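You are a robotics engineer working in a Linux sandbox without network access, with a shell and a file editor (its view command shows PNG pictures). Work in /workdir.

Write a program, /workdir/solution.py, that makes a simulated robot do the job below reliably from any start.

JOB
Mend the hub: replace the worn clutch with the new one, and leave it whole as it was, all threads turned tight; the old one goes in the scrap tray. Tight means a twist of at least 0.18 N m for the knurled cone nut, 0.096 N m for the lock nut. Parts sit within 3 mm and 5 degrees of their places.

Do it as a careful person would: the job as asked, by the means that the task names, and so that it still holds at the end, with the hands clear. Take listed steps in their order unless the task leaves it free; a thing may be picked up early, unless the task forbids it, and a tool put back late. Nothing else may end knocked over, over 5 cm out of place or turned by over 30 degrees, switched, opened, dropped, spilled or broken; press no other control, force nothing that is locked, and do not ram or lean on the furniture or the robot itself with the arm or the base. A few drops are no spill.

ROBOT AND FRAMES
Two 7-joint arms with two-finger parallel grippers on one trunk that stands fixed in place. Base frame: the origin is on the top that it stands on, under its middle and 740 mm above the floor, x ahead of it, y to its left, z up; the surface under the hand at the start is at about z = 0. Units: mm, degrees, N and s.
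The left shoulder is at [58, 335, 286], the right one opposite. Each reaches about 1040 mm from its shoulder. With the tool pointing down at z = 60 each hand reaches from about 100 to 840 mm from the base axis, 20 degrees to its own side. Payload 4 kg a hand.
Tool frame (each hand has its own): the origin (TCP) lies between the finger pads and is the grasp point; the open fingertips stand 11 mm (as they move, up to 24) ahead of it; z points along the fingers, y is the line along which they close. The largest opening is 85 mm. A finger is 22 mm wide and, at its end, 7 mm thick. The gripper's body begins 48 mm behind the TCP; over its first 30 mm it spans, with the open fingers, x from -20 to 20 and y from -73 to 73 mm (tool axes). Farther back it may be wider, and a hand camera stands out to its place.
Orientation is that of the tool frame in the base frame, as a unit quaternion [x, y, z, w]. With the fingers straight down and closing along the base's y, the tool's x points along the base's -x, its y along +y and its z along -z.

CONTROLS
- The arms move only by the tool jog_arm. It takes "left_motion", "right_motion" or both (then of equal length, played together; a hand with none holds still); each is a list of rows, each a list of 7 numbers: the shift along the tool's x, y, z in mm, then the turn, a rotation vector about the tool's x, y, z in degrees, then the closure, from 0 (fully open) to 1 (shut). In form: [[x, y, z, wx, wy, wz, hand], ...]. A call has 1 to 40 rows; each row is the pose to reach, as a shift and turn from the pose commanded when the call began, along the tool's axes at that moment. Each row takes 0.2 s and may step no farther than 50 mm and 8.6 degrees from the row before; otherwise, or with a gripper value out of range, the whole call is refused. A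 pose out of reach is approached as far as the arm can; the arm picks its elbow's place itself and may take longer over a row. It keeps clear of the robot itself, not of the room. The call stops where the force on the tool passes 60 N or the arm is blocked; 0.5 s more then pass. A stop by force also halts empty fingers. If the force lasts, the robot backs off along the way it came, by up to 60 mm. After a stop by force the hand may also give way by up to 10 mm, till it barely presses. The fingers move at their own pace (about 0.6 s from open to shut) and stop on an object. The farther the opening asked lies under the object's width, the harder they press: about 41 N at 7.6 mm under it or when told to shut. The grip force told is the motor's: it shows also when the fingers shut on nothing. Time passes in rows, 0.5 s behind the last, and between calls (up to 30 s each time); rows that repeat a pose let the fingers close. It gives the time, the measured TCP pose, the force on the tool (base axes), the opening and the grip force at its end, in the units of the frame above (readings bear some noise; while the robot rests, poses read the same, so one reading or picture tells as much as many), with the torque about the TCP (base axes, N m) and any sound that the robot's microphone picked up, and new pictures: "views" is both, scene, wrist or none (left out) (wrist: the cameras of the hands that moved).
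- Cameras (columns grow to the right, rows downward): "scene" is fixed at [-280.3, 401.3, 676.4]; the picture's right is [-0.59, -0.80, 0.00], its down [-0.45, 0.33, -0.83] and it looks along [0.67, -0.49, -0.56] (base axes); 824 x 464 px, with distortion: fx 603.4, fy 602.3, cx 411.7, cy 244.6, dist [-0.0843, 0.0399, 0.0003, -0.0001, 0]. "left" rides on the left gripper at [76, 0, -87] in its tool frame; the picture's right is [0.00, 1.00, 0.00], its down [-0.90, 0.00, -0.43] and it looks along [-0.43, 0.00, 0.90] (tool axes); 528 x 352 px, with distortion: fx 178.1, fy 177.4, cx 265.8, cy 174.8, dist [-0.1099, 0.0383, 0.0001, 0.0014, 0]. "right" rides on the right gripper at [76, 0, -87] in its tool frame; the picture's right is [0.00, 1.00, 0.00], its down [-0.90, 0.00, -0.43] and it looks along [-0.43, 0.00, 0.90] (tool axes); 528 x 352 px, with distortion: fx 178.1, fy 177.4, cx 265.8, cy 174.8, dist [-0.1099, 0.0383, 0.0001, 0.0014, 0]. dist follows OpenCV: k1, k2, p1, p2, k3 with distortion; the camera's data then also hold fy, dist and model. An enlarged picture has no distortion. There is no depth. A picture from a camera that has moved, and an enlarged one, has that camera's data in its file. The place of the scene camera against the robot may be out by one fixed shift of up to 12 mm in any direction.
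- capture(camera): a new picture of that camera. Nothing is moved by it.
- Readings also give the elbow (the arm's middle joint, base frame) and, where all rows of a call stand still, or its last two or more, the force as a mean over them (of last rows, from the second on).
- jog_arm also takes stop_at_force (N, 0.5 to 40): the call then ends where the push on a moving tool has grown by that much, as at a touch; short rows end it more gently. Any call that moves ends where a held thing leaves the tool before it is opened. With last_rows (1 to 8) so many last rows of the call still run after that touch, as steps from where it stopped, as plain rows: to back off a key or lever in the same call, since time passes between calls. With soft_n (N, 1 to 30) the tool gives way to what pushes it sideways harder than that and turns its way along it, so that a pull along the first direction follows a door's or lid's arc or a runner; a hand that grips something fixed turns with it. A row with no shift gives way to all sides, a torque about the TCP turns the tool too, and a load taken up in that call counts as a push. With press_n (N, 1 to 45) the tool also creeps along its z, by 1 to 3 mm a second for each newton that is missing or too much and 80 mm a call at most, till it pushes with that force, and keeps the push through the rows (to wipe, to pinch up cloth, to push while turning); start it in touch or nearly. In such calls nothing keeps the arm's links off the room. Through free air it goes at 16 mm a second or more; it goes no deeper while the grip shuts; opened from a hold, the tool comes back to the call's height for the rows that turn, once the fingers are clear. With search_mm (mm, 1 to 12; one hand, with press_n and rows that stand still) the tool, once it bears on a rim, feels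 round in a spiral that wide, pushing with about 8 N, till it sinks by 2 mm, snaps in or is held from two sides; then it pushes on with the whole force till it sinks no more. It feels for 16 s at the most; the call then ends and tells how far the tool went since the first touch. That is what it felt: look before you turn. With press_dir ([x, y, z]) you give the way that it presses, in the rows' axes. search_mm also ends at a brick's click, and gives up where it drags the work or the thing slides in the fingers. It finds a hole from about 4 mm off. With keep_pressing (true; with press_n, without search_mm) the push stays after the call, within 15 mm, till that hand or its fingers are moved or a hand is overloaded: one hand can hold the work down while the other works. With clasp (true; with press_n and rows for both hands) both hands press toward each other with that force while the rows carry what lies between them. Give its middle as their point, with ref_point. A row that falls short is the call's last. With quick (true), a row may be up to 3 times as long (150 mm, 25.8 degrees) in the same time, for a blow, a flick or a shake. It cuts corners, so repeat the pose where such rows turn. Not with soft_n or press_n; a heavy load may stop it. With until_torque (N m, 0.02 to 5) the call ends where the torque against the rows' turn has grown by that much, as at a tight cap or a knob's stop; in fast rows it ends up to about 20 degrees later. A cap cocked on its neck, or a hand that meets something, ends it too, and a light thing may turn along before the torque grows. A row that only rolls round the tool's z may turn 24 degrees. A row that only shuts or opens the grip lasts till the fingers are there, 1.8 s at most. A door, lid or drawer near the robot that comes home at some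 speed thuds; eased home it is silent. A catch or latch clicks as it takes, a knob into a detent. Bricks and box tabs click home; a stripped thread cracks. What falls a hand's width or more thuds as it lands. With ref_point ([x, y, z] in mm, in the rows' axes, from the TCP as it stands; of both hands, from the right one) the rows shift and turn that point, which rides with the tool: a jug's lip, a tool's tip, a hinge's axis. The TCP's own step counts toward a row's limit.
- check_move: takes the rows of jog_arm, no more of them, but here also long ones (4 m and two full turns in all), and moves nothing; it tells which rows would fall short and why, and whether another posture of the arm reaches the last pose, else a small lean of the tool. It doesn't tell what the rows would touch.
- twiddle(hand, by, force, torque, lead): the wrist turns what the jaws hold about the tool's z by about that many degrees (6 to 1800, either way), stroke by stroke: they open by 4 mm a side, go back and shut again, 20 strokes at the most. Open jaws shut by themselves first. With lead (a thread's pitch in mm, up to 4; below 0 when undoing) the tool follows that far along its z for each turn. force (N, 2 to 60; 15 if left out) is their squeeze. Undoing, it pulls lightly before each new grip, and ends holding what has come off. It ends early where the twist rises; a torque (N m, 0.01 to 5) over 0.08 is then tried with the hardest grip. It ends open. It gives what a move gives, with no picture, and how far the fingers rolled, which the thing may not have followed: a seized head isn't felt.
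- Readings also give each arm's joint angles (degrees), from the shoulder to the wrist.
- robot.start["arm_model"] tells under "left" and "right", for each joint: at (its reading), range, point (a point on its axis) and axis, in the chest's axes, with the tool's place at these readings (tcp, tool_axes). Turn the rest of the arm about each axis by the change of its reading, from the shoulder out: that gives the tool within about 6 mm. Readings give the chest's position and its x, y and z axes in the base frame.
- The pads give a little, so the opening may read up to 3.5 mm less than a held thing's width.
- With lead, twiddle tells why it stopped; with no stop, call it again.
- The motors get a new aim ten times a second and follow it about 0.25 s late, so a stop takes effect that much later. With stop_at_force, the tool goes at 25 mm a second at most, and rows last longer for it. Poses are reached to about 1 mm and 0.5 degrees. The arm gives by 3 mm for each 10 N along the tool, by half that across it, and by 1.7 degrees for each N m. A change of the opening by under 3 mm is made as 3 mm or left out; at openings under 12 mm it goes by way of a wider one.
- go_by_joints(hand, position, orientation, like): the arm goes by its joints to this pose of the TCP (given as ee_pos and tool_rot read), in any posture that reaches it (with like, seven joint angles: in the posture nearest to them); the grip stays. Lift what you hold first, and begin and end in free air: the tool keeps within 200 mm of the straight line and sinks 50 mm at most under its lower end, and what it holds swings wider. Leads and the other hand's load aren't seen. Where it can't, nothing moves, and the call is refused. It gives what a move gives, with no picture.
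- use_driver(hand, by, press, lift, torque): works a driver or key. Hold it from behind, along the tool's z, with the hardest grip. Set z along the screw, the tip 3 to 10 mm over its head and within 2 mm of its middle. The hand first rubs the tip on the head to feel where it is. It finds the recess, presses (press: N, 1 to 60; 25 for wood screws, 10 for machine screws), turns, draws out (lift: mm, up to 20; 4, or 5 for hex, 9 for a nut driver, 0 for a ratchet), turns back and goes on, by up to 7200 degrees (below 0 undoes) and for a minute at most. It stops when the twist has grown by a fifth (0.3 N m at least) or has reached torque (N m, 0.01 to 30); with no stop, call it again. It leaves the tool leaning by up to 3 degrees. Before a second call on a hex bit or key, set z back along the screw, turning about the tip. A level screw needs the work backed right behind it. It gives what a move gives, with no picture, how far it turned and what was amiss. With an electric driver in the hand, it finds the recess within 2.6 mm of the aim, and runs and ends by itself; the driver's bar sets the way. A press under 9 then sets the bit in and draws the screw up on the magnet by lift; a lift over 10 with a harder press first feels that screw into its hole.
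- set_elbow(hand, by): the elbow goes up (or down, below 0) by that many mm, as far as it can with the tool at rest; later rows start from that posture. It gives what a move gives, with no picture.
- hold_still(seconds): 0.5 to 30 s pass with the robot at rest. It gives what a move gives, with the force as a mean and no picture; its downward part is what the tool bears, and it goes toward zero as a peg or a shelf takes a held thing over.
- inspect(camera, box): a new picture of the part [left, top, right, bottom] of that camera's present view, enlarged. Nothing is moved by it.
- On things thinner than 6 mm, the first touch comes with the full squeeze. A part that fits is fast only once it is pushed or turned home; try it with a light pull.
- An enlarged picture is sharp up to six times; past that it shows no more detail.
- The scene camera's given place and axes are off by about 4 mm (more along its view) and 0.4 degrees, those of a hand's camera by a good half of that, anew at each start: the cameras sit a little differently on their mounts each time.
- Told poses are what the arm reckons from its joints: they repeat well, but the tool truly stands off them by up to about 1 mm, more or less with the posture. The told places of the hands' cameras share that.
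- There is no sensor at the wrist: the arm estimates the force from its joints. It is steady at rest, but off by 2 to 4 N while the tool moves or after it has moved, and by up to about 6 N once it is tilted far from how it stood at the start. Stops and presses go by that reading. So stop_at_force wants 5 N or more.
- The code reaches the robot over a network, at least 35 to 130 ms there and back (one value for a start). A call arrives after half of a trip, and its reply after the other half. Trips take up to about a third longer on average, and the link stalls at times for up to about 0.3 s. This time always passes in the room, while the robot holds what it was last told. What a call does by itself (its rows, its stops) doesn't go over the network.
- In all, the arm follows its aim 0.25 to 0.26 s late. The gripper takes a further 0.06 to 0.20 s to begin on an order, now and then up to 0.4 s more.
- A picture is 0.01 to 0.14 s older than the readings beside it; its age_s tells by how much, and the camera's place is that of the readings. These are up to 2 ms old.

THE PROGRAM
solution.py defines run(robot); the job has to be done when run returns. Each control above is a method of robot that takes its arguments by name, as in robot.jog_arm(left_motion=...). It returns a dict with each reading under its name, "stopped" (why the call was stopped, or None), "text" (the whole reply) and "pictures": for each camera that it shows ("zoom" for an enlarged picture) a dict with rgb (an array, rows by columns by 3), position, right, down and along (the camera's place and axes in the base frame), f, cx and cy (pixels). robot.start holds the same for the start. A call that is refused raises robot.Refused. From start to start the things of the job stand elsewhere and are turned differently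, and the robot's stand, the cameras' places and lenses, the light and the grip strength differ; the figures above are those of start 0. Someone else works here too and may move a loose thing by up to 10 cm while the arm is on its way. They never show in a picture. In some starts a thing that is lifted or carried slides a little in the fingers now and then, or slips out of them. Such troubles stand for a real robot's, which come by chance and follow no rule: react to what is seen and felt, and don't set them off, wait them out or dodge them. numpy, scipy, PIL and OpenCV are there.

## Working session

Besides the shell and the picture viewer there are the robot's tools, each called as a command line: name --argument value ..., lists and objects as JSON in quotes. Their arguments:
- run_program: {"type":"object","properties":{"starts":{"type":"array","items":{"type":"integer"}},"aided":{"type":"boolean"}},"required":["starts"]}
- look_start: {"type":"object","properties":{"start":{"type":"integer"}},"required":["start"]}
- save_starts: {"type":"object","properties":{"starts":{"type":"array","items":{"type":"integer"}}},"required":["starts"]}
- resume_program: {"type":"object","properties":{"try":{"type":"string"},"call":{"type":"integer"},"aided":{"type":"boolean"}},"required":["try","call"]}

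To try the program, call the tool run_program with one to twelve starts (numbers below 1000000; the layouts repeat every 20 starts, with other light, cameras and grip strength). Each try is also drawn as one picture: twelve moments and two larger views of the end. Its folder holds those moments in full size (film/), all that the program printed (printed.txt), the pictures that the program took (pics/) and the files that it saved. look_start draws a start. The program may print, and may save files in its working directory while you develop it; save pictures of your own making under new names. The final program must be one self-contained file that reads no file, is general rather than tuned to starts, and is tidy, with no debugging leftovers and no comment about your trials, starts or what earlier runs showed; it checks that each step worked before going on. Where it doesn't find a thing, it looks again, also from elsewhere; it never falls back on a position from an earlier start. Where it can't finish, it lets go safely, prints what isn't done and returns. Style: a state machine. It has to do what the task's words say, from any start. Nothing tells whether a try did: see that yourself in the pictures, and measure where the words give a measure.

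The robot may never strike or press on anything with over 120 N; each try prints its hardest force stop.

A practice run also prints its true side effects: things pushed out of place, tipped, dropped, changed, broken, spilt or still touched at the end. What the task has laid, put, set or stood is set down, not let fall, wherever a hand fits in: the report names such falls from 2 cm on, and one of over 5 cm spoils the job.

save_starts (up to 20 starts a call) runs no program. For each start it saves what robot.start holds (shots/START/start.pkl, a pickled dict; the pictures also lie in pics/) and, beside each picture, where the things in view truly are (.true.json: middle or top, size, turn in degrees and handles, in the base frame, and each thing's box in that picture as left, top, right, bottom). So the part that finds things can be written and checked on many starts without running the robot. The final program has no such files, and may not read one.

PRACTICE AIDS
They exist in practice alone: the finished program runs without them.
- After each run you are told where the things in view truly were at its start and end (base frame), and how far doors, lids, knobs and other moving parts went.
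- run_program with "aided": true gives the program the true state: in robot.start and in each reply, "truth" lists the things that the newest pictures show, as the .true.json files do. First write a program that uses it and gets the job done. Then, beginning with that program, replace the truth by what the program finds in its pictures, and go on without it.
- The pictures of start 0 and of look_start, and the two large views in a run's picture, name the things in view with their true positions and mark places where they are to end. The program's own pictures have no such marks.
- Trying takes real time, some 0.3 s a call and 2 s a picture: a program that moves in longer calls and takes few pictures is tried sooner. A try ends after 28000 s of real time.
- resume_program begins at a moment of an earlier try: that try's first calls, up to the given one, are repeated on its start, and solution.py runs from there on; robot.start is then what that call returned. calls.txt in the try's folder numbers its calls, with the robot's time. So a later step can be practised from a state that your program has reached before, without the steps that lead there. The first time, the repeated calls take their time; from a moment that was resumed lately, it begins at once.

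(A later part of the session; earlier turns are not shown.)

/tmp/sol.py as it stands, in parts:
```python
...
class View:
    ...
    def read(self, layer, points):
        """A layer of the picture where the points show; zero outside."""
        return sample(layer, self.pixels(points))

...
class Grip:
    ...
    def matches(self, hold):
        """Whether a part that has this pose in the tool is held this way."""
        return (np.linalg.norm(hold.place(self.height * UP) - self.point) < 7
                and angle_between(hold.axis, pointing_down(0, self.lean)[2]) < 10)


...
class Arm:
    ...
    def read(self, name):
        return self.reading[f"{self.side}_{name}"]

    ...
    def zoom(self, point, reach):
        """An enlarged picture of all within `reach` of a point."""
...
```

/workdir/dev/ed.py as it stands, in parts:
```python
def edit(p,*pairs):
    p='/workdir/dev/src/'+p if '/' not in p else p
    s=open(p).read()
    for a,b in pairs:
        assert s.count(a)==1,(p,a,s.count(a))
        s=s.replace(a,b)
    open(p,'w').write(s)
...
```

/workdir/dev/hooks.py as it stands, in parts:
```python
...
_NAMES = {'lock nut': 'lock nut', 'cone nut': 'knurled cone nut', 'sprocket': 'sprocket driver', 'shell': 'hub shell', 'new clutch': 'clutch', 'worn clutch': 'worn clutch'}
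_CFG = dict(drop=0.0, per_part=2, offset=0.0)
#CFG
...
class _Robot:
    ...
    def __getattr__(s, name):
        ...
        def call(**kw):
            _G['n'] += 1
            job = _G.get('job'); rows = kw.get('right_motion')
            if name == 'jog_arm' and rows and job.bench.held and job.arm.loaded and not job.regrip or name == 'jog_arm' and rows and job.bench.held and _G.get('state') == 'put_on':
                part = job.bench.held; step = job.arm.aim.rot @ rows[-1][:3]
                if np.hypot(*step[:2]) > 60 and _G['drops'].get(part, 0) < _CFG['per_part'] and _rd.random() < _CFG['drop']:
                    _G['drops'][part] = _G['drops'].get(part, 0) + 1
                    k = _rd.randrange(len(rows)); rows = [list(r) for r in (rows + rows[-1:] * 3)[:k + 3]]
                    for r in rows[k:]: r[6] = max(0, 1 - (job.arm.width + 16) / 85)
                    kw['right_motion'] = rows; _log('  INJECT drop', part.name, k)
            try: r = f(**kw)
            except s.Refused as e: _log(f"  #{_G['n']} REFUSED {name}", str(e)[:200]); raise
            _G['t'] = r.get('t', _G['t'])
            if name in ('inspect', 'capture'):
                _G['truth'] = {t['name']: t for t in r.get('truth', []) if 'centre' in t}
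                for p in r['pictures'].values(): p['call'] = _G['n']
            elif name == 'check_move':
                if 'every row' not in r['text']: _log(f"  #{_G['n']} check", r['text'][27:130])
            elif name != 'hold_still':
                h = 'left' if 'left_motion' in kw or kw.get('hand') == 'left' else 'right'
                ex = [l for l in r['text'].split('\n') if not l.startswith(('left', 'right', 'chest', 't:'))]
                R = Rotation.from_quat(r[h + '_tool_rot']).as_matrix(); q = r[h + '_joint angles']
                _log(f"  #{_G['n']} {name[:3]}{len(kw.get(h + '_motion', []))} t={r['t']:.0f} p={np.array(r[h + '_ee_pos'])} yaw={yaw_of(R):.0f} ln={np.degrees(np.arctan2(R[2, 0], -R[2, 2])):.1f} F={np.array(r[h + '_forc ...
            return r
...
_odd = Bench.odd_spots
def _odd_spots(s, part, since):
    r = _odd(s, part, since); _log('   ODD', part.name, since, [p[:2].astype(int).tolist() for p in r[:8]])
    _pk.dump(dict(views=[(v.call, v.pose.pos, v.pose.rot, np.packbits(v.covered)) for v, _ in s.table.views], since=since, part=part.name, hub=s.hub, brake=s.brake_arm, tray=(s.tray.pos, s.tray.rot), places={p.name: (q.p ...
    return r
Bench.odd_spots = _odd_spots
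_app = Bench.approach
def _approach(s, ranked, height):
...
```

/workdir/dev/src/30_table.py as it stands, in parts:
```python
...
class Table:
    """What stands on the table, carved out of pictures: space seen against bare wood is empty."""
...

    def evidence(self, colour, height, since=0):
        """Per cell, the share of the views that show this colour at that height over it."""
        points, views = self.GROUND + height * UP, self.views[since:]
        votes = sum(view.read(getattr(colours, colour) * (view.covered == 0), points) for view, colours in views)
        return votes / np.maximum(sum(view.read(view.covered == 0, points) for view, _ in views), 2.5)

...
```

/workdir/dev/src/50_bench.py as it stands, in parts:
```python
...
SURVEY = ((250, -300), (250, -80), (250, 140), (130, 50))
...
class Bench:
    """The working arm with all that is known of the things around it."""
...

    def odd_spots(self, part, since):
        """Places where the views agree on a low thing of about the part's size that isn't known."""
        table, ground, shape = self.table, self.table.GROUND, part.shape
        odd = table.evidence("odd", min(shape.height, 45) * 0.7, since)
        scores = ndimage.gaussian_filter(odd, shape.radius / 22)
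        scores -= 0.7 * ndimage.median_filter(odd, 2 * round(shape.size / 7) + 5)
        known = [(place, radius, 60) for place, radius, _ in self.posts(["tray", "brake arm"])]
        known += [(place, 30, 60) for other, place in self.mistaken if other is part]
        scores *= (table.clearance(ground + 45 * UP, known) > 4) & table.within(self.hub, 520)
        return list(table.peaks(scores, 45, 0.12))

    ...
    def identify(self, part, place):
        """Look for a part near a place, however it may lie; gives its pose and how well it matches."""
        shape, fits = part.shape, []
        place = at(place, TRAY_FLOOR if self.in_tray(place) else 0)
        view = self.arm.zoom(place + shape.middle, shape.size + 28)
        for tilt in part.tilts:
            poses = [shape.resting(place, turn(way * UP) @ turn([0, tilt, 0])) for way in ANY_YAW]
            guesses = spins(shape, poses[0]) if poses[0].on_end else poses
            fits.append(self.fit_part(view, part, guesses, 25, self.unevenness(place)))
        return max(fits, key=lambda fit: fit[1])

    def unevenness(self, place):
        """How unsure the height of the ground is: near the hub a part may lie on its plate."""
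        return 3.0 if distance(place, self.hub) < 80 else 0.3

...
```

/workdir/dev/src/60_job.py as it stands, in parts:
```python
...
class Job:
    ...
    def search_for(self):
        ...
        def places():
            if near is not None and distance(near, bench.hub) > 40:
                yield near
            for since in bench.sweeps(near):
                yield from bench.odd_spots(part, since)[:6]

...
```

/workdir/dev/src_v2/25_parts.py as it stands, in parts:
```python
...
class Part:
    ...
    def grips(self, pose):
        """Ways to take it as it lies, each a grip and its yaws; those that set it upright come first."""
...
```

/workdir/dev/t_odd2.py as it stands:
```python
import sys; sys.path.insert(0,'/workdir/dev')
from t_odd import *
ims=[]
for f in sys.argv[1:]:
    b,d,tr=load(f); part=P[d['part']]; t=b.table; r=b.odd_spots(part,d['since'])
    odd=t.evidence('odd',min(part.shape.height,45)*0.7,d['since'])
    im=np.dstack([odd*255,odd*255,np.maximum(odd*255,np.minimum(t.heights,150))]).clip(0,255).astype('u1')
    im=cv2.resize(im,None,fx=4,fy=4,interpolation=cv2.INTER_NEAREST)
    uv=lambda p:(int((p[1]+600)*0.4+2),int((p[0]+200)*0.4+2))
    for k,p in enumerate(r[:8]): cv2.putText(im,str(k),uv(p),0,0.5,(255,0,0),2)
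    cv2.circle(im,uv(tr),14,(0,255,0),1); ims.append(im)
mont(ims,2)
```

View /workdir/pics/a.png

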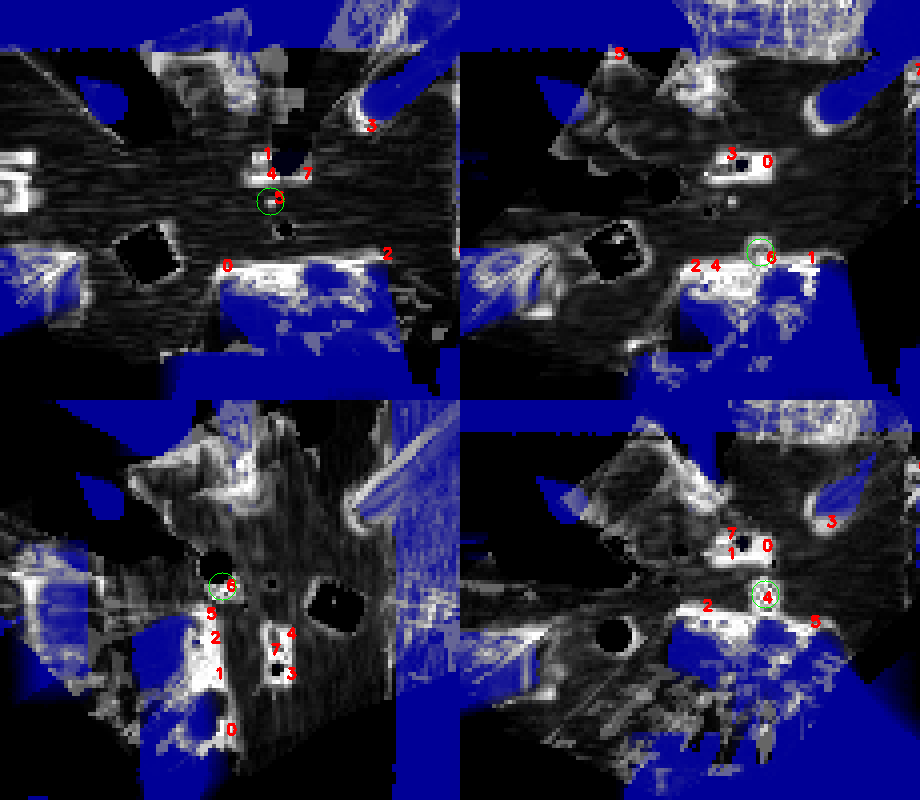

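```bash
cd /workdir && cat > /tmp/e2.py <<'E'
import sys; sys.path.insert(0,'/workdir/dev')
from ed import *
edit('30_table.py',("def evidence(self, colour, height, since=0):","def evidence(self, colour, height, since=0, until=None):"),
("self.views[since:]","self.views[since:until]"))
edit('50_bench.py',('''    def odd_spots(self, part, since):
        """Places where the views agree on a low thing of about the part's size that isn't known."""
        table, ground, shape = self.table, self.table.GROUND, part.shape
        odd = table.evidence("odd", min(shape.height, 45) * 0.7, since)
''','''    def odd_spots(self, part, since, moved):
        """Places where the views agree on a thing of about the part's size that isn't known."""
        table, ground, shape = self.table, self.table.GROUND, part.shape
        height = min(shape.height, 45) * 0.7
        odd = table.evidence("odd", height, since)
        if moved:
            odd *= 1 - 0.65 * ndimage.maximum_filter(table.evidence("odd", height, until=2 + len(SURVEY)), 3)
'''),
("""        view = self.arm.zoom(place + shape.middle, shape.size + 28)
""","""        reach = max(25, 0.8 * shape.size)
        view = self.arm.zoom(place + shape.middle, shape.size + reach + 3)
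"""),("guesses, 25, self.unevenness(place)","guesses, reach, self.unevenness(place)"))
edit('60_job.py',("bench.odd_spots(part, since)[:6]","bench.odd_spots(part, since, moved=near is not None)[:6]"))
edit('/workdir/dev/hooks.py',
("def _odd_spots(s, part, since):\n    r = _odd(s, part, since)","def _odd_spots(s, part, since, moved):\n    r = _odd(s, part, since, moved)"),
("np.packbits(v.covered)) for v, _ in s.table.views], since=since,","np.packbits(v.covered), getattr(v, 'ref', None)) for v, _ in s.table.views], since=since, moved=moved,"),
("_app = Bench.approach","""_add = Table.add
def _table_add(s, view, before=None):
    view.ref = next((k for k, (v, _) in enumerate(s.views) if v is before), None); _add(s, view, before)
Table.add = _table_add
_app = Bench.approach"""),
("""            if name == 'jog_arm' and rows and job.bench.held and job.arm.loaded and not job.regrip or name == 'jog_arm' and rows and job.bench.held and _G.get('state') == 'put_on':
""","""            if name == 'jog_arm' and rows and job.bench.held and job.bench.held.name in _CFG['parts'] and job.bench.held.grips[0].matches(job.bench.hold):
"""),
("job.arm.width + 16","job.arm.width + 22"),
("offset=0.0)","parts=tuple(_NAMES))"))
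s=open('/workdir/dev/t_odd.py').read().replace("d['since'])\n","d['since'],d.get('moved',d['since']>0))\n"); open('/workdir/dev/t_odd.py','w').write(s)
s=open('/workdir/dev/t_odd2.py').read().replace("b.odd_spots(part,d['since'])","b.odd_spots(part,d['since'],d.get('moved',d['since']>0))"); open('/workdir/dev/t_odd2.py','w').write(s)
E
python3 /tmp/e2.py && python3 dev/t_odd.py runs/016_start26/odd{109,347,393,451}.pkl runs/016_start31/odd{110,233,286}.pkl runs/016_start33/odd{274,331,374}.pkl runs/016_start37/odd248.pkl; dev/build.sh dev "_CFG.update(drop=0.7, per_part=2, parts=('sprocket',))"
```

```text
016_start26/odd109.pkl lock nut 7 11 truth [299.  70.  10.] rank 0 of 73 off 10
016_start26/odd347.pkl shell 11 15 truth [427. 146.  37.] rank 1 of 43 off 28
016_start26/odd393.pkl shell 11 19 truth [427. 146.  37.] rank 1 of 41 off 28
016_start26/odd451.pkl shell 11 25 truth [427. 146.  37.] rank 2 of 39 off 27
016_start31/odd110.pkl lock nut 7 11 truth [200. 179.  10.] rank 3 of 77 off 11
016_start31/odd233.pkl shell 11 15 truth [281. 158.  31.] rank 0 of 46 off 9
016_start31/odd286.pkl worn clutch 15 19 truth [ 241. -133.   16.] rank 0 of 47 off 3
016_start33/odd274.pkl shell 7 11 truth [260. -49.  30.] rank 0 of 41 off 13
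016_start33/odd331.pkl shell 11 15 truth [260. -49.  30.] rank 0 of 53 off 30
016_start33/odd374.pkl shell 11 19 truth [260. -49.  30.] rank 0 of 48 off 23
016_start37/odd248.pkl worn clutch 7 11 truth [ 229. -219.   12.] rank 5 of 53 off 13
1719 solution.py
```

run_program --starts '[26,31,24,29]' --aided true

```text
start 26: the program ran to its end; ended at 846 s after 555 calls; force stops 0; side effects: none; picture: runs/020_start26/film.png
truly, at the start (base frame, mm): clutch middle [368.0, 107.0, 12.0], turned 12.0 degrees; hub shell middle [210.0, 100.0, 74.0], turned -90.0 degrees; sprocket driver middle [210.0, 100.0, 112.0], turned -90.0 degrees; knurled cone nut middle [210.0, 100.0, 134.0], turned -90.0 degrees; lock nut middle [210.0, 100.0, 145.0], turned -90.0 degrees; scrap tray top [430.0, -234.0, 4.0], turned -61.0 degrees; hub leaflet middle [547.0, 157.0, 133.0], turned -86.0 degrees; scrap tray middle [430.0, -234.0, 14.0], turned -61.0 degrees
truly, at the end (base frame, mm): brake sleeve middle [210.0, 100.0, 56.0], turned -89.0 degrees; clutch middle [313.0, 157.0, 16.0], turned -110.0 degrees; hub shell middle [330.0, 200.0, 37.0], turned -135.0 degrees; sprocket driver middle [337.0, -52.0, 16.0], turned -124.0 degrees; knurled cone nut middle [259.0, -70.0, 6.0], turned 137.0 degrees; lock nut middle [329.0, 10.0, 5.0], turned 130.0 degrees; worn clutch middle [433.0, -233.0, 16.0], turned 74.0 degrees; scrap tray top [430.0, -234.0, 4.0], turned -61.0 degrees; game leaflet middle [776.0, 0.0, 133.0], turned 90.0 degrees; hub leaflet middle [547.0, 157.0, 133.0], turned -86.0 degrees; scrap tray middle [430.0, -234.0, 14.0], turned -61.0 degrees
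Can't go on: the new clutch isn't in sight.
Not done: the new clutch isn't on the hub; the shell isn't on the hub; the sprocket isn't on the hub; the cone nut isn't on the hub; the lock nut isn't on the hub

start 31: the program ran to its end; ended at 1029 s after 582 calls; force stops 0; side effects: none; picture: runs/020_start31/film.png
truly, at the start (base frame, mm): clutch middle [166.0, -62.0, 12.0], turned -140.0 degrees; hub shell middle [160.0, 100.0, 74.0], turned -90.0 degrees; sprocket driver middle [160.0, 100.0, 112.0], turned -90.0 degrees; knurled cone nut middle [160.0, 100.0, 134.0], turned -90.0 degrees; lock nut middle [160.0, 100.0, 145.0], turned -90.0 degrees; scrap tray top [201.0, -252.0, 4.0], turned -81.0 degrees; hub leaflet middle [438.0, 129.0, 133.0], turned -99.0 degrees
truly, at the end (base frame, mm): clutch middle [160.0, 101.0, 79.0], turned -170.0 degrees; hub shell middle [161.0, 100.0, 74.0], turned -92.0 degrees; sprocket driver middle [160.0, 101.0, 112.0], turned -121.0 degrees; knurled cone nut middle [160.0, 100.0, 134.0], turned 56.0 degrees; lock nut middle [160.0, 100.0, 145.0], turned -153.0 degrees; worn clutch middle [202.0, -250.0, 16.0], turned -57.0 degrees; scrap tray top [200.0, -252.0, 4.0], turned -81.0 degrees; scrap tray middle [200.0, -252.0, 14.0], turned -81.0 degrees; pump valve middle [250.0, -575.0, 36.0], turned -90.0 degrees; shampoo button middle [186.0, -560.0, 18.0], turned -90.0 degrees; pump valve middle [250.0, -630.0, 36.0], turned -90.0 degrees; pump holder middle [250.0, -630.0, 22.0], turned 0.0 degrees
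The hub is mended and the worn clutch is in the scrap tray.

start 24: the program ran to its end; ended at 1087 s after 826 calls; force stops 0; side effects: none; picture: runs/020_start24/film.png
truly, at the start (base frame, mm): clutch middle [3.0, 120.0, 12.0], turned 82.0 degrees; hub shell middle [110.0, 100.0, 74.0], turned -90.0 degrees; sprocket driver middle [110.0, 100.0, 112.0], turned -90.0 degrees; knurled cone nut middle [110.0, 100.0, 134.0], turned -90.0 degrees; lock nut middle [110.0, 100.0, 145.0], turned -90.0 degrees; scrap tray top [243.0, -248.0, 4.0], turned -93.0 degrees; hub leaflet middle [407.0, 98.0, 133.0], turned -90.0 degrees
truly, at the end (base frame, mm): brake sleeve middle [110.0, 100.0, 56.0], turned -90.0 degrees; clutch middle [3.0, 120.0, 12.0], turned 82.0 degrees; hub shell middle [421.0, -250.0, 37.0], turned -80.0 degrees; sprocket driver middle [187.0, 73.0, 16.0], turned -158.0 degrees; knurled cone nut middle [210.0, 250.0, 6.0], turned 119.0 degrees; lock nut middle [200.0, -39.0, 5.0], turned 129.0 degrees; scrap tray top [243.0, -248.0, 4.0], turned -93.0 degrees; hub leaflet middle [422.0, 101.0, 133.0], turned -87.0 degrees; game leaflet middle [676.0, 0.0, 133.0], turned 90.0 degrees
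Can't go on: the new clutch isn't in sight.
Not done: the new clutch isn't on the hub; the shell isn't on the hub; the sprocket isn't on the hub; the cone nut isn't on the hub; the lock nut isn't on the hub

start 29: the program ran to its end; ended at 978 s after 525 calls; force stops 0; side effects: none; picture: runs/020_start29/film.png
truly, at the start (base frame, mm): clutch middle [223.0, -26.0, 12.0], turned 132.0 degrees; hub shell middle [210.0, 100.0, 74.0], turned -90.0 degrees; sprocket driver middle [210.0, 100.0, 112.0], turned -90.0 degrees; knurled cone nut middle [210.0, 100.0, 134.0], turned -90.0 degrees; lock nut middle [210.0, 100.0, 145.0], turned -90.0 degrees; scrap tray top [258.0, -286.0, 4.0], turned -81.0 degrees; hub leaflet middle [464.0, 97.0, 133.0], turned -108.0 degrees; scrap tray middle [258.0, -286.0, 14.0], turned -81.0 degrees
truly, at the end (base frame, mm): clutch middle [210.0, 99.0, 79.0], turned 132.0 degrees; hub shell middle [210.0, 100.0, 74.0], turned -89.0 degrees; sprocket driver middle [210.0, 99.0, 112.0], turned 31.0 degrees; knurled cone nut middle [210.0, 100.0, 134.0], turned 151.0 degrees; lock nut middle [210.0, 100.0, 145.0], turned -80.0 degrees; worn clutch middle [262.0, -279.0, 16.0], turned -114.0 degrees; scrap tray top [258.0, -286.0, 4.0], turned -81.0 degrees; scrap tray middle [258.0, -286.0, 14.0], turned -81.0 degrees; pump valve middle [300.0, -575.0, 36.0], turned -90.0 degrees; shampoo button middle [236.0, -560.0, 18.0], turned -90.0 degrees; pump valve middle [300.0, -630.0, 36.0], turned -90.0 degrees; pump holder middle [300.0, -630.0, 22.0], turned 0.0 degrees; body wash button middle [236.0, -640.0, 18.0], turned -90.0 degrees; locking bar middle [186.0, -640.0, 9.0], turned -90.0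 degrees; dispenser leaflet middle [514.0, -620.0, 133.0], turned -89.0 degrees
The hub is mended and the worn clutch is in the scrap tray.
```

```bash
cd /workdir && dev/sum.sh runs/020_start{26,31,24,29} | cut -c1-900
```

```text
== runs/020_start26
survey#0 find_hu#15 measure#20 find_tr#36 search_#43 <#48 0.49 0> unscrew#48 take_of#67 set_dow#78 unscrew#89 take_of#108 set_dow#119 take_of#130 set_dow#140 [inj sprocket 6] search_#145 
   LOST sprocket near [370.2 -89.5 0. ] truth ([337.0, -52.0, 16.0], 0, -124.0) <#153 0.09 36> <#180 0.64 0> take_of#180 set_dow#190 take_of#201 scrap#211 pick_up#225 put_on#238 [SLIP p=[264.5 96.9 194.3]] take_of#244 !the fingers missed the new clutch! search_#259 
   LOST new clutch near [261.9 103.1 0. ] truth ([313.0, 157.0, 16.0], 90, -110.0) <#267 0.30 90> <#294 0.46 90> pick_up#294 !the right arm stopped short: no room! ... pick_up#343 !the hand can't get at the new clutch! search_#347 
   LOST new clutch near [210.8 100.1 0. ] truth ([313.0, 157.0, 16.0], 90, -110.0) <#377 0.20 90> <#381 0.19 90> <#385 0.19 90> <#389 0.33 90> pick_up#389 search_#395 
   LOST new clutch near [257.4 63.3 16.6] truth ([313.0, 157.0, 16.0], 90, -110.0) <#404 0.32 90> pick_up#404 search_#410 
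   LOST new clutch near [260.4 82.4 15.6] truth ([313.0, 157.0, 16.0], 90, -110.0) <#419 0.30 90> <#446 0.21 90> <#450 0.20 90> <#454 0.20 90> <#458 0.20 0> <#462 0.15 107> <#487 0.21 90> <#491 0.26 90> <#495 0.22 107> <#499 0.20 90> <#503 0.05 90> <#510 0.13 90> <#543 0.21 90> <#547 0.13 180> <#552 0.15 90> give_up#552
== runs/020_start31
survey#0 find_hu#15 measure#20 find_tr#36 search_#43 <#48 0.52 0> unscrew#48 take_of#68 set_dow#79 unscrew#90 take_of#109 set_dow#120 take_of#130 set_dow#140 [inj sprocket 6] search_#146 
   LOST sprocket near [ 308.2 -112.1 0. ] truth ([276.0, -65.0, 16.0], 0, -105.0) <#154 0.12 36> <#180 0.72 0> take_of#180 !the right arm stopped short: no room! take_of#191 set_dow#205 !the right arm stopped short: stopped in row 7 (right hand): the arm was blocked (forearm on something outside); the commanded pose is now the measured one! set_dow#212 !the right arm stopped short: stopped in row 3 (right hand): the arm was blocked (forearm on something outside); the commanded pose is now the measured one! set_dow#219 take_of#232 scrap#244 pick_up#257 put_on#268 pick_up#281 put_on#295 pick_up#308 put_on#322 [inj sprocket 0] take_of#328 !the sprocket isn't on the hub! search_#337 
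   LOST sprocket near [227.1 6.4 0. ] truth ([272.0, 24.0, 16.0], 0, -81.0) <#345 0.11 36> <#371 0.72 0> pick_up#371 put_on#383 pick_up#396 !the fingers missed the cone nut! pick_up#412 search_#418 
   LOST cone nut near [250.1 130.5 -0. ] truth ([270.0, 62.0, 6.0], 0, 127.0) <#427 0.06 0> <#454 0.74 0> pick_up#454 put_on#468 screw_o#483 pick_up#515 put_on#529 screw_o#543 check#568
== runs/020_start24
survey#0 find_hu#15 measure#20 find_tr#36 search_#43 <#48 0.32 90> unscrew#48 take_of#67 set_dow#78 unscrew#89 take_of#108 set_dow#119 take_of#130 set_dow#140 [inj sprocket 7] take_of#145 !the sprocket isn't on the hub! search_#154 
   LOST sprocket near [210.1 63.6 0. ] truth ([187.0, 73.0, 16.0], 0, -158.0) <#162 0.69 0> take_of#162 set_dow#175 take_of#186 scrap#198 pick_up#211 search_#219 
   LOST new clutch near [342.1 -91.7 16.3] truth ([3.0, 120.0, 12.0], 0, 82.0) !the right arm stopped short: no room! <#229 0.25 90> search_#255 
   LOST new clutch near [342.1 -91.7 16.3] truth ([3.0, 120.0, 12.0], 0, 82.0) !the right arm stopped short: no room! <#263 0.18 90> search_#287 
   LOST new clutch near [342.1 -91.7 16.3] truth ([3.0, 120.0, 12.0], 0, 82.0) <#295 0.17 90> <#319 0.15 90> <#325 0.30 90> <#331 0.14 107> <#337 0.24 90> <#361 0.41 90> pick_up#361 !the right arm stopped short: no room! pick_up#369 !the hand can't get at the new clutch! search_#373 
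   LOST new clutch near [110.4 99. 0. ] truth ([3.0, 120.0, 12.0], 0, 82.0) !the right arm stopped short: no room! search_#400 
   LOST new clutch near [110.4 99. 0. ] truth ([3.0, 120.0, 12.0], 0, 82.0) !the right arm stopped short: no room! search_#427 
   LOST new clutch near [110.4 99. 0. ] truth ([3.0, 120.0, 12.0], 0, 82.0) !the right arm stopped short: no room! search_#454 
   LOST new clutch near [110.4 99. 0. ] truth ([3.0, 120.0, 12.0], 0, 82.0) !the right arm stopped short: no room! search_#481 
   LOST new clutch near [110.4 99. 0. ] truth ([3.0, 120.0, 12.0], 0, 82.0) !the right arm stopped short: no room! search_#508 
   LOST new clutch near [110.4 99. 0. ] truth ([3.0, 120.0, 12.0], 0, 82.0) !the right arm stopped short: no room! search_#535 
   LOST new clutch near [110.4 99. 0. ] truth ([3.0, 120.0, 12.0], 0, 82.0) !the right arm stopped short: no room! search_#562 
   LOST new clutch near [110.4 99. 0. ] truth ([3.0, 120.0, 12.0], 0, 82.0) !the right arm stopped short: no room! search_#589 
   LOST new clutch near [110.4 99. 0. ] truth ([3.0, 120.0, 12.0], 0, 82.0) !the right arm stopped short: no room! search_#616 
   LOST new clutch near [110.4 99. 0. ] truth ([3.0, 120.0, 12.0], 0, 82.0) !the right arm stopped short: no room! search_#643 
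   LOST new clutch near [110.4 99. 0. ] truth ([3.0, 120.0, 12.0], 0, 82.0) !the right arm stopped short: no room! search_#670 
   LOST new clutch near [110.4 99. 0. ] truth ([3.0, 120.0, 12.0], 0, 82.0) <#700 0.15 90> <#704 0.18 90> <#708 0.15 107> <#714 0.20 90> <#740 0.11 107> <#748 0.14 90> <#756 0.08 90> <#760 0.08 90> <#767 0.18 90> <#804 0.17 90> <#811 0.24 90> <#817 0.17 90> <#823 0.21 90> give_up#823
== runs/020_start29
survey#0 find_hu#15 measure#20 find_tr#36 search_#43 <#48 0.15 90> <#55 0.54 0> unscrew#55 take_of#75 set_dow#86 unscrew#98 take_of#118 set_dow#129 take_of#140 set_dow#150 [inj sprocket 12] search_#156 
   LOST sprocket near [ 450.1 -259.8 0. ] truth ([419.0, -211.0, 16.0], 0, -147.0) <#164 0.11 0> <#191 0.73 0> take_of#191 set_dow#201 !the right arm stopped short: no room! set_dow#209 take_of#221 scrap#233 pick_up#246 put_on#257 pick_up#270 put_on#284 pick_up#298 put_on#311 [inj sprocket 5] search_#317 
   LOST sprocket near [290.1 -20. 0. ] truth ([188.0, -191.0, 16.0], 0, 43.0) <#325 0.08 36> <#351 0.72 0> pick_up#351 set_dow#364 pick_up#375 put_on#386 pick_up#400 put_on#413 screw_o#427 pick_up#458 put_on#471 screw_o#485 check#511
```

```bash
cd /workdir; sed -n '/STATE take_off #180/,/STATE take_off #232/p' runs/020_start31/log.txt | grep -v "SEE\|TRUTH" | cut -c1-210; echo; sed -n '/STATE set_down #201/,/STATE take_off #221/p' runs/020_start29/log.txt | grep -v "SEE\|TRUTH" | cut -c1-210 | head -12
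```

```text
STATE take_off #180 t=367 stack=2 held=None
  #181 jog1 t=372 p=[ 260.3 -124.4  162. ] yaw=80 ln=12.2 F=[1 2 1] w=78.4 g=0 q3567=[4, -16, 32, 57] ez=705 
  #183 jog2 t=373 p=[ 260.4 -124.8  211.8] yaw=80 ln=12.2 F=[ 0 -2 -1] w=78.4 g=0 q3567=[3, -12, 44, 51] ez=706 
  #184 jog11 t=377 p=[161.7  95.1 212.2] yaw=110 ln=65.2 F=[ 0 -2  2] w=78.4 g=0 q3567=[10, -104, 68, 170] ez=652 
   APPROACH n=4 got=0
  #187 jog10 t=381 p=[162.6  96.4  89.3] yaw=110 ln=64.8 F=[-1 -2  3] w=78.4 g=0 q3567=[53, -114, 118, 176] ez=415 
TROUBLE take_off the right arm stopped short: no room
STATE recover #189 t=381 stack=2 held=None
  #191 jog7 t=385 p=[163.2  96.9 210.1] yaw=110 ln=64.7 F=[ 0 -2 -2] w=78.4 g=0 q3567=[57, -100, 95, 162] ez=603 
STATE take_off #191 t=385 stack=2 held=None
  #192 jog8 t=387 p=[162.8  97.2 321.1] yaw=110 ln=0.1 F=[-1 -1  0] w=78.4 g=0 q3567=[88, -38, 93, 70] ez=616 
  #193 go_0 t=398 p=[155.5 104.9 319.4] yaw=-40 ln=-0.0 F=[-1  0 -1] w=78.4 g=0 q3567=[0, 0, 80, -118] ez=684 
  #194 check : row 3 (row 3: the arm would meet the robot's body; short by 0.0 mm and 4.0 degrees; another posture o
  #196 jog1 t=399 p=[155.9 105.8 339.7] yaw=-40 ln=-0.0 F=[-1  0 -1] w=78.4 g=0 q3567=[0, 0, 83, -118] ez=685 
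  #197 jog18 t=404 p=[161.4  99.9 340.2] yaw=66 ln=40.3 F=[ 0 -2  2] w=78.4 g=0 q3567=[-7, 24, 29, -36] ez=705 
  #198 jog11 t=407 p=[164.7  96.9 339.5] yaw=130 ln=65.1 F=[ 1 -1  0] w=78.4 g=0 q3567=[82, 5, 33, 62] ez=504 
  #199 jog3 t=408 p=[164.7  96.2 211.5] yaw=130 ln=65.1 F=[-1 -2  2] w=78.4 g=0 q3567=[98, 16, 20, 70] ez=426 
   APPROACH n=2 got=1
  #202 jog10 t=412 p=[164.9  96.6  74.8] yaw=130 ln=65.1 F=[-1 -2  0] w=78.4 g=0 q3567=[114, 28, 12, 78] ez=316 
  #204 jog1 t=414 p=[164.4  96.3  74.5] yaw=130 ln=65.0 F=[-1 -4 -1] w=43.5 g=37 q3567=[114, 28, 12, 78] ez=317 
  #205 jog30 t=421 p=[164.8  96.5 224.9] yaw=130 ln=64.9 F=[-1 -2 -6] w=43.5 g=38 q3567=[96, 15, 22, 69] ez=437 
STATE set_down #205 t=421 stack=1 held=shell
  #207 jog2 t=422 p=[164.4  96.3 265.1] yaw=130 ln=64.9 F=[ 2 -2 -6] w=43.5 g=38 q3567=[91, 10, 25, 67] ez=465 
  #208 jog13 t=425 p=[ 375.  -212.5  264.2] yaw=150 ln=65.1 F=[-1 -1 -3] w=43.5 g=38 q3567=[87, 15, 106, 92] ez=364 
  #209 jog7 t=428 p=[ 388.1 -214.9  161.3] yaw=150 ln=62.6 F=[-2 -2 -4] w=43.5 g=38 q3567=[92, 26, 102, 99] ez=305 the right forearm leant on something, up to 66 N | hardest press of base, trunk or arm so far: 
TROUBLE set_down the right arm stopped short: stopped in row 7 (right hand): the arm was blocked (forearm on something outside); the commanded pose is now the measured one
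STATE recover #211 t=428 stack=1 held=shell
STATE set_down #212 t=429 stack=1 held=shell
  #214 jog3 t=431 p=[ 375.9 -210.9  161.6] yaw=170 ln=64.8 F=[ 2 -4 -3] w=43.5 g=37 q3567=[92, 28, 117, 106] ez=296 hardest press of base, trunk or arm so far: 64 N | stops so far: 1
  #215 jog3 t=433 p=[ 384.6 -211.6   95.8] yaw=170 ln=62.4 F=[ 1 -1 -4] w=43.5 g=37 q3567=[104, 31, 111, 118] ez=304 the right forearm leant on something, up to 59 N | hardest press of base, trunk or arm so far
TROUBLE set_down the right arm stopped short: stopped in row 3 (right hand): the arm was blocked (forearm on something outside); the commanded pose is now the measured one
STATE recover #217 t=433 stack=1 held=shell
  #219 jog1 t=435 p=[ 384.3 -211.7   99.6] yaw=170 ln=62.4 F=[ 1 -1 -6] w=43.5 g=38 q3567=[104, 30, 111, 118] ez=306 hardest press of base, trunk or arm so far: 64 N | stops so far: 2
STATE set_down #219 t=435 stack=1 held=shell
  #220 check : row 4, 5, 6, 7, 8 (row 4: joint 4 at its end (1 is at the shoulder); short by 1.0 mm and 13.0 degrees
  #222 jog6 t=438 p=[ 384.2 -211.7  260. ] yaw=170 ln=62.4 F=[-1 -1 -5] w=43.5 g=37 q3567=[117, 7, 117, 125] ez=474 hardest press of base, trunk or arm so far: 64 N | stops so far: 2
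  #223 jog13 t=441 p=[ 367.3 -215.8  259.9] yaw=70 ln=65.0 F=[ 0 -3 -1] w=43.5 g=37 q3567=[105, -46, 35, 130] ez=600 hardest press of base, trunk or arm so far: 64 N | stops so far: 2
  #224 jog6 t=443 p=[ 367.1 -215.7   83.2] yaw=70 ln=65.1 F=[ 0 -1  0] w=43.5 g=37 q3567=[126, -34, 6, 150] ez=365 hardest press of base, trunk or arm so far: 64 N | stops so far: 2
   APPROACH n=4 got=1
  #227 jog10 t=447 p=[ 367.7 -217.4   37.6] yaw=70 ln=65.0 F=[-1  0  0] w=43.5 g=38 q3567=[132, -29, 4, 152] ez=315 hardest press of base, trunk or arm so far: 64 N | stops so far: 2 | stopped in row 10 : TOUCH
  #228 jog1 t=448 p=[ 367.7 -217.3   37.8] yaw=70 ln=65.0 F=[ 0 -1  2] w=78.1 g=0 q3567=[132, -29, 4, 152] ez=315 hardest press of base, trunk or arm so far: 64 N | stops so far: 2
  #229 jog4 t=450 p=[ 354.  -255.8   56.4] yaw=70 ln=65.0 F=[ 0 -1  0] w=78.1 g=0 q3567=[135, -27, 16, 150] ez=378 hardest press of base, trunk or arm so far: 64 N | stops so far: 2
  #230 jog3 t=451 p=[ 353.1 -255.6  111.8] yaw=70 ln=64.8 F=[-1 -1  2] w=78.1 g=0 q3567=[129, -31, 20, 146] ez=447 hardest press of base, trunk or arm so far: 64 N | stops so far: 2
STATE take_off #232 t=452 stack=1 held=None

STATE set_down #201 t=414 stack=1 held=shell
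  #203 jog5 t=416 p=[212.8  93.3 366.1] yaw=110 ln=65.1 F=[-2 -2 -7] w=43.7 g=41 q3567=[65, -81, 79, 128] ez=695 
  #204 jog17 t=421 p=[ 563.4 -256.1  366.1] yaw=120 ln=65.2 F=[ 0 -2 -5] w=43.7 g=41 q3567=[-52, -18, 117, 101] ez=479 
  #205 jog10 t=424 p=[ 570.1 -257.1   97.5] yaw=120 ln=63.6 F=[ 1 -1 -4] w=43.7 g=41 q3567=[-46, -6, 97, 123] ez=359 the right forearm leant on something, up to 43 N | hardest press of base, trunk or arm so far
TROUBLE set_down the right arm stopped short: no room
STATE recover #207 t=424 stack=1 held=shell
  #209 jog1 t=427 p=[ 571.1 -257.3  100.6] yaw=120 ln=63.1 F=[ 0 -1 -6] w=43.7 g=41 q3567=[-46, -6, 97, 123] ez=362 the right forearm leant on something, up to 49 N | hardest press of base, trunk or arm so far:
STATE set_down #209 t=427 stack=1 held=shell
  #211 jog7 t=430 p=[ 571.7 -259.2  277.2] yaw=120 ln=63.6 F=[ 0 -2 -4] w=43.7 g=41 q3567=[-50, -13, 109, 110] ez=451 the right forearm leant on something, up to 14 N | hardest press of base, trunk or arm so fa
  #212 jog12 t=434 p=[ 554.6 -255.4  277.4] yaw=30 ln=64.6 F=[-1 -1 -3] w=43.7 g=41 q3567=[-100, -51, -39, 105] ez=458 hardest press of base, trunk or arm so far: 43 N | stops so far: 1
  #213 jog7 t=436 p=[ 552.9 -253.9   82.3] yaw=30 ln=64.7 F=[-3 -1 -4] w=43.7 g=41 q3567=[-76, -15, -51, 110] ez=213 hardest press of base, trunk or arm so far: 43 N | stops so far: 1
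   APPROACH n=1 got=0
```

```bash
cd /workdir && sed -n '/STATE pick_up #294/,/STATE search_for #347/p' runs/020_start26/log.txt | grep -v "SEE\|TRUTH" | cut -c1-190 | head -16; echo; grep -m1 ODD runs/020_start24/log.txt; sed -n '/STATE take_off #162/,/STATE search_for #255/p' runs/020_start24/log.txt | grep -v "SEE\|TRUTH\|APPR" | cut -c1-150 | grep -E "STATE|ln=6|ln=-?[2-9][0-9]|TROUB|go_" | head -50; grep -B4 -m1 "TROUBLE search" runs/020_start24/log.txt | cut -c1-200
```

```text
STATE pick_up #294 t=518 stack=0 held=None
  #295 jog1 t=521 p=[319.8  95.2 153.6] yaw=100 ln=12.0 F=[ 0 -1  1] w=50.0 g=0 q3567=[-10, -5, 43, 49] ez=651 
  #297 jog3 t=523 p=[320.1  94.9 254.2] yaw=100 ln=12.0 F=[ 1 -1  0] w=50.0 g=0 q3567=[-11, -4, 59, 47] ez=674 
  #298 jog18 t=528 p=[313.7 154.2 253.5] yaw=-14 ln=-18.4 F=[ 0 -1  1] w=50.0 g=0 q3567=[12, -24, 88, -60] ez=608 
  #299 jog1 t=529 p=[313.8 157.5 254.7] yaw=-20 ln=-20.1 F=[-1 -1  1] w=50.0 g=0 q3567=[13, -27, 87, -64] ez=611 
  #300 jog4 t=530 p=[313.7 160.2  96.2] yaw=-20 ln=-20.2 F=[ 0 -1 14] w=51.2 g=3 q3567=[11, -31, 66, -54] ez=564 
TROUBLE pick_up the right arm stopped short: no room
STATE recover #302 t=530 stack=0 held=None
  #304 jog6 t=533 p=[313.3 158.6 204.4] yaw=-20 ln=-20.0 F=[ 1 -3  2] w=50.0 g=0 q3567=[13, -27, 80, -61] ez=600 
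STATE pick_up #304 t=533 stack=0 held=None
  #306 jog2 t=534 p=[313.8 158.3 264.5] yaw=-20 ln=-19.9 F=[ 0 -3  1] w=50.0 g=0 q3567=[13, -26, 88, -65] ez=612 
  #307 jog18 t=538 p=[306.  160.5 264.4] yaw=127 ln=-20.0 F=[5 0 2] w=50.0 g=0 q3567=[-4, 18, 96, 53] ez=590 
  #308 jog4 t=540 p=[304.4 160.6 264. ] yaw=160 ln=-19.8 F=[3 1 1] w=50.0 g=0 q3567=[-11, 26, 80, 77] ez=628 
  #309 jog4 t=541 p=[306.  162.8  96. ] yaw=160 ln=-20.3 F=[ 4 -1 10] w=51.2 g=2 q3567=[-7, 31, 57, 66] ez=580 
TROUBLE pick_up the right arm stopped short: no room
STATE recover #311 t=541 stack=0 held=None

   ODD new clutch 0 [[320, -100], [150, 30], [140, 150], [110, -300], [310, 180], [310, 90], [60, 270], [110, -350]]
STATE take_off #162 t=332 stack=2 held=None
  #169 jog16 t=343 p=[114.6  94.7 211.1] yaw=130 ln=64.7 F=[0 0 0] w=78.5 g=0 q3567=[-48, -75, 36, 154] ez=599 
  #172 jog10 t=347 p=[115.2  93.2  74.7] yaw=130 ln=64.9 F=[ 0 -2  0] w=78.5 g=0 q3567=[-62, -73, 0, 177] ez=334 
  #174 jog1 t=349 p=[114.7  94.   74.7] yaw=130 ln=64.8 F=[ 0 -1  0] w=43.6 g=30 q3567=[-62, -73, 0, 176] ez=333 
  #175 jog30 t=356 p=[114.   93.8 224.5] yaw=130 ln=64.8 F=[ 1  0 -4] w=43.6 g=30 q3567=[-68, -56, 20, 135] ez=546 
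STATE set_down #175 t=356 stack=1 held=shell
  #177 jog16 t=360 p=[ 425.3 -254.6  226.8] yaw=140 ln=64.3 F=[ 0  0 -1] w=43.6 g=30 q3567=[-42, -10, 104, 130] ez=501 
  #178 jog5 t=361 p=[ 426.  -254.5   85.2] yaw=140 ln=64.6 F=[ 0  1 -3] w=43.6 g=30 q3567=[-37, -4, 94, 138] ez=414 
  #181 jog10 t=365 p=[ 426.3 -255.    37.2] yaw=140 ln=64.7 F=[-1  0  0] w=43.6 g=30 q3567=[-36, -2, 92, 140] ez=378 
  #182 jog1 t=366 p=[ 425.6 -254.2   36.4] yaw=140 ln=64.7 F=[0 0 0] w=78.1 g=0 q3567=[-36, -2, 92, 140] ez=378 
  #183 jog3 t=368 p=[ 456.5 -280.8   55.6] yaw=140 ln=64.6 F=[-2  0  0] w=78.1 g=0 q3567=[-36, -1, 100, 140] ez=373 
  #184 jog3 t=369 p=[ 456.2 -281.2  111.1] yaw=140 ln=64.6 F=[0 0 0] w=78.1 g=0 q3567=[-38, -3, 103, 137] ez=412 
STATE take_off #186 t=370 stack=1 held=None
  #187 jog1 t=371 p=[ 456.4 -281.2  110.3] yaw=140 ln=64.7 F=[0 0 0] w=50.0 g=0 q3567=[-37, -3, 103, 137] ez=411 
  #189 go_0 t=378 p=[117.   98.1 319.6] yaw=170 ln=-0.1 F=[-1  1  1] w=50.0 g=0 q3567=[-3, 1, 80, 87] ez=688 
  #191 jog5 t=380 p=[117.4  97.9 319.7] yaw=170 ln=35.0 F=[0 0 1] w=50.0 g=0 q3567=[-6, -31, 85, 115] ez=674 
  #192 jog3 t=381 p=[116.9  97.5 201.3] yaw=170 ln=35.0 F=[0 0 1] w=50.0 g=0 q3567=[-4, -33, 69, 126] ez=648 
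  #195 jog8 t=385 p=[117.5  98.   95.4] yaw=170 ln=35.0 F=[0 0 2] w=50.0 g=0 q3567=[-6, -36, 55, 136] ez=602 
  #197 jog1 t=387 p=[117.5  98.   95.3] yaw=170 ln=34.9 F=[0 1 2] w=32.4 g=31 q3567=[-6, -36, 55, 136] ez=603 
  #198 jog20 t=392 p=[117.6  97.5 194.3] yaw=170 ln=34.9 F=[0 0 0] w=32.4 g=31 q3567=[-5, -33, 67, 126] ez=646 
STATE scrap #198 t=392 stack=0 held=worn clutch
  #200 jog13 t=395 p=[ 249.3 -250.2  194.5] yaw=160 ln=34.9 F=[-1  2 -2] w=32.4 g=31 q3567=[14, -16, 77, 169] ez=680 
  #201 jog2 t=396 p=[ 249.6 -250.   141.8] yaw=160 ln=34.9 F=[-2  0  0] w=32.4 g=31 q3567=[7, -16, 66, 170] ez=662 
  #204 jog3 t=399 p=[ 249.2 -249.7   71.9] yaw=160 ln=34.9 F=[1 0 0] w=32.4 g=31 q3567=[-5, -13, 52, 167] ez=622 
  #207 jog9 t=403 p=[ 249.3 -250.1   32.4] yaw=160 ln=34.9 F=[-1  2  2] w=32.4 g=30 q3567=[-18, -3, 44, 156] ez=584 stopped in row 9 : TOUCH 
  #208 jog1 t=404 p=[ 249.2 -250.1   32.3] yaw=160 ln=34.9 F=[-1  2  1] w=49.7 g=0 q3567=[-18, -3, 44, 156] ez=584 
  #209 jog3 t=405 p=[ 249.3 -250.    87.8] yaw=160 ln=34.7 F=[1 0 0] w=49.7 g=0 q3567=[-21, -4, 54, 155] ez=625 
STATE pick_up #211 t=406 stack=0 held=None
  #213 jog4 t=408 p=[ 249.4 -250.1  251.1] yaw=160 ln=34.5 F=[0 0 0] w=49.7 g=0 q3567=[-24, -10, 84, 155] ez=691 
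  #216 jog2 t=417 p=[ 342.2 -104.   250.3] yaw=269 ln=-20.1 F=[0 0 1] w=49.7 g=0 q3567=[-45, -15, 50, -109] ez=703 
  #217 jog4 t=419 p=[ 341.2 -104.    90. ] yaw=269 ln=-20.1 F=[-1 -1  3] w=49.7 g=0 q3567=[-34, -6, 15, -112] ez=654 
STATE search_for #219 t=420 stack=0 held=None
  #224 go_0 t=429 p=[287.3 -90.5 319.9] yaw=-0 ln=-0.2 F=[1 1 1] w=49.7 g=0 q3567=[-5, 0, 76, -47] ez=706 
  #237 go_0 t=448 p=[306.1 -79.9 319.5] yaw=170 ln=-0.0 F=[-1  1  1] w=85.3 g=0 q3567=[1, 0, 76, 125] ez=704 
  #244 go_0 t=454 p=[305.9 140.2 320.2] yaw=180 ln=-0.0 F=[0 2 2] w=85.3 g=0 q3567=[-1, 0, 87, 117] ez=646 
TROUBLE search_for the right arm stopped short: no room
STATE recover #253 t=460 stack=0 held=None
STATE search_for #255 t=462 stack=0 held=None
  #246 jog3 t=455 p=[306.4 139.5 430.2] yaw=180 ln=-0.1 F=[1 0 1] w=85.3 g=0 q3567=[-2, 1, 109, 117] ez=636 
  #247 jog2 t=456 p=[305.4 139.3 429.5] yaw=180 ln=10.0 F=[0 1 2] w=85.3 g=0 q3567=[-14, 0, 117, 115] ez=610 
   APPROACH n=1 got=0
  #251 jog11 t=460 p=[129.3  -7.3 422. ] yaw=90 ln=12.4 F=[ 1 -1  2] w=85.3 g=0 q3567=[-15, -3, 81, 16] ez=703 
TROUBLE search_for the right arm stopped short: no room
```

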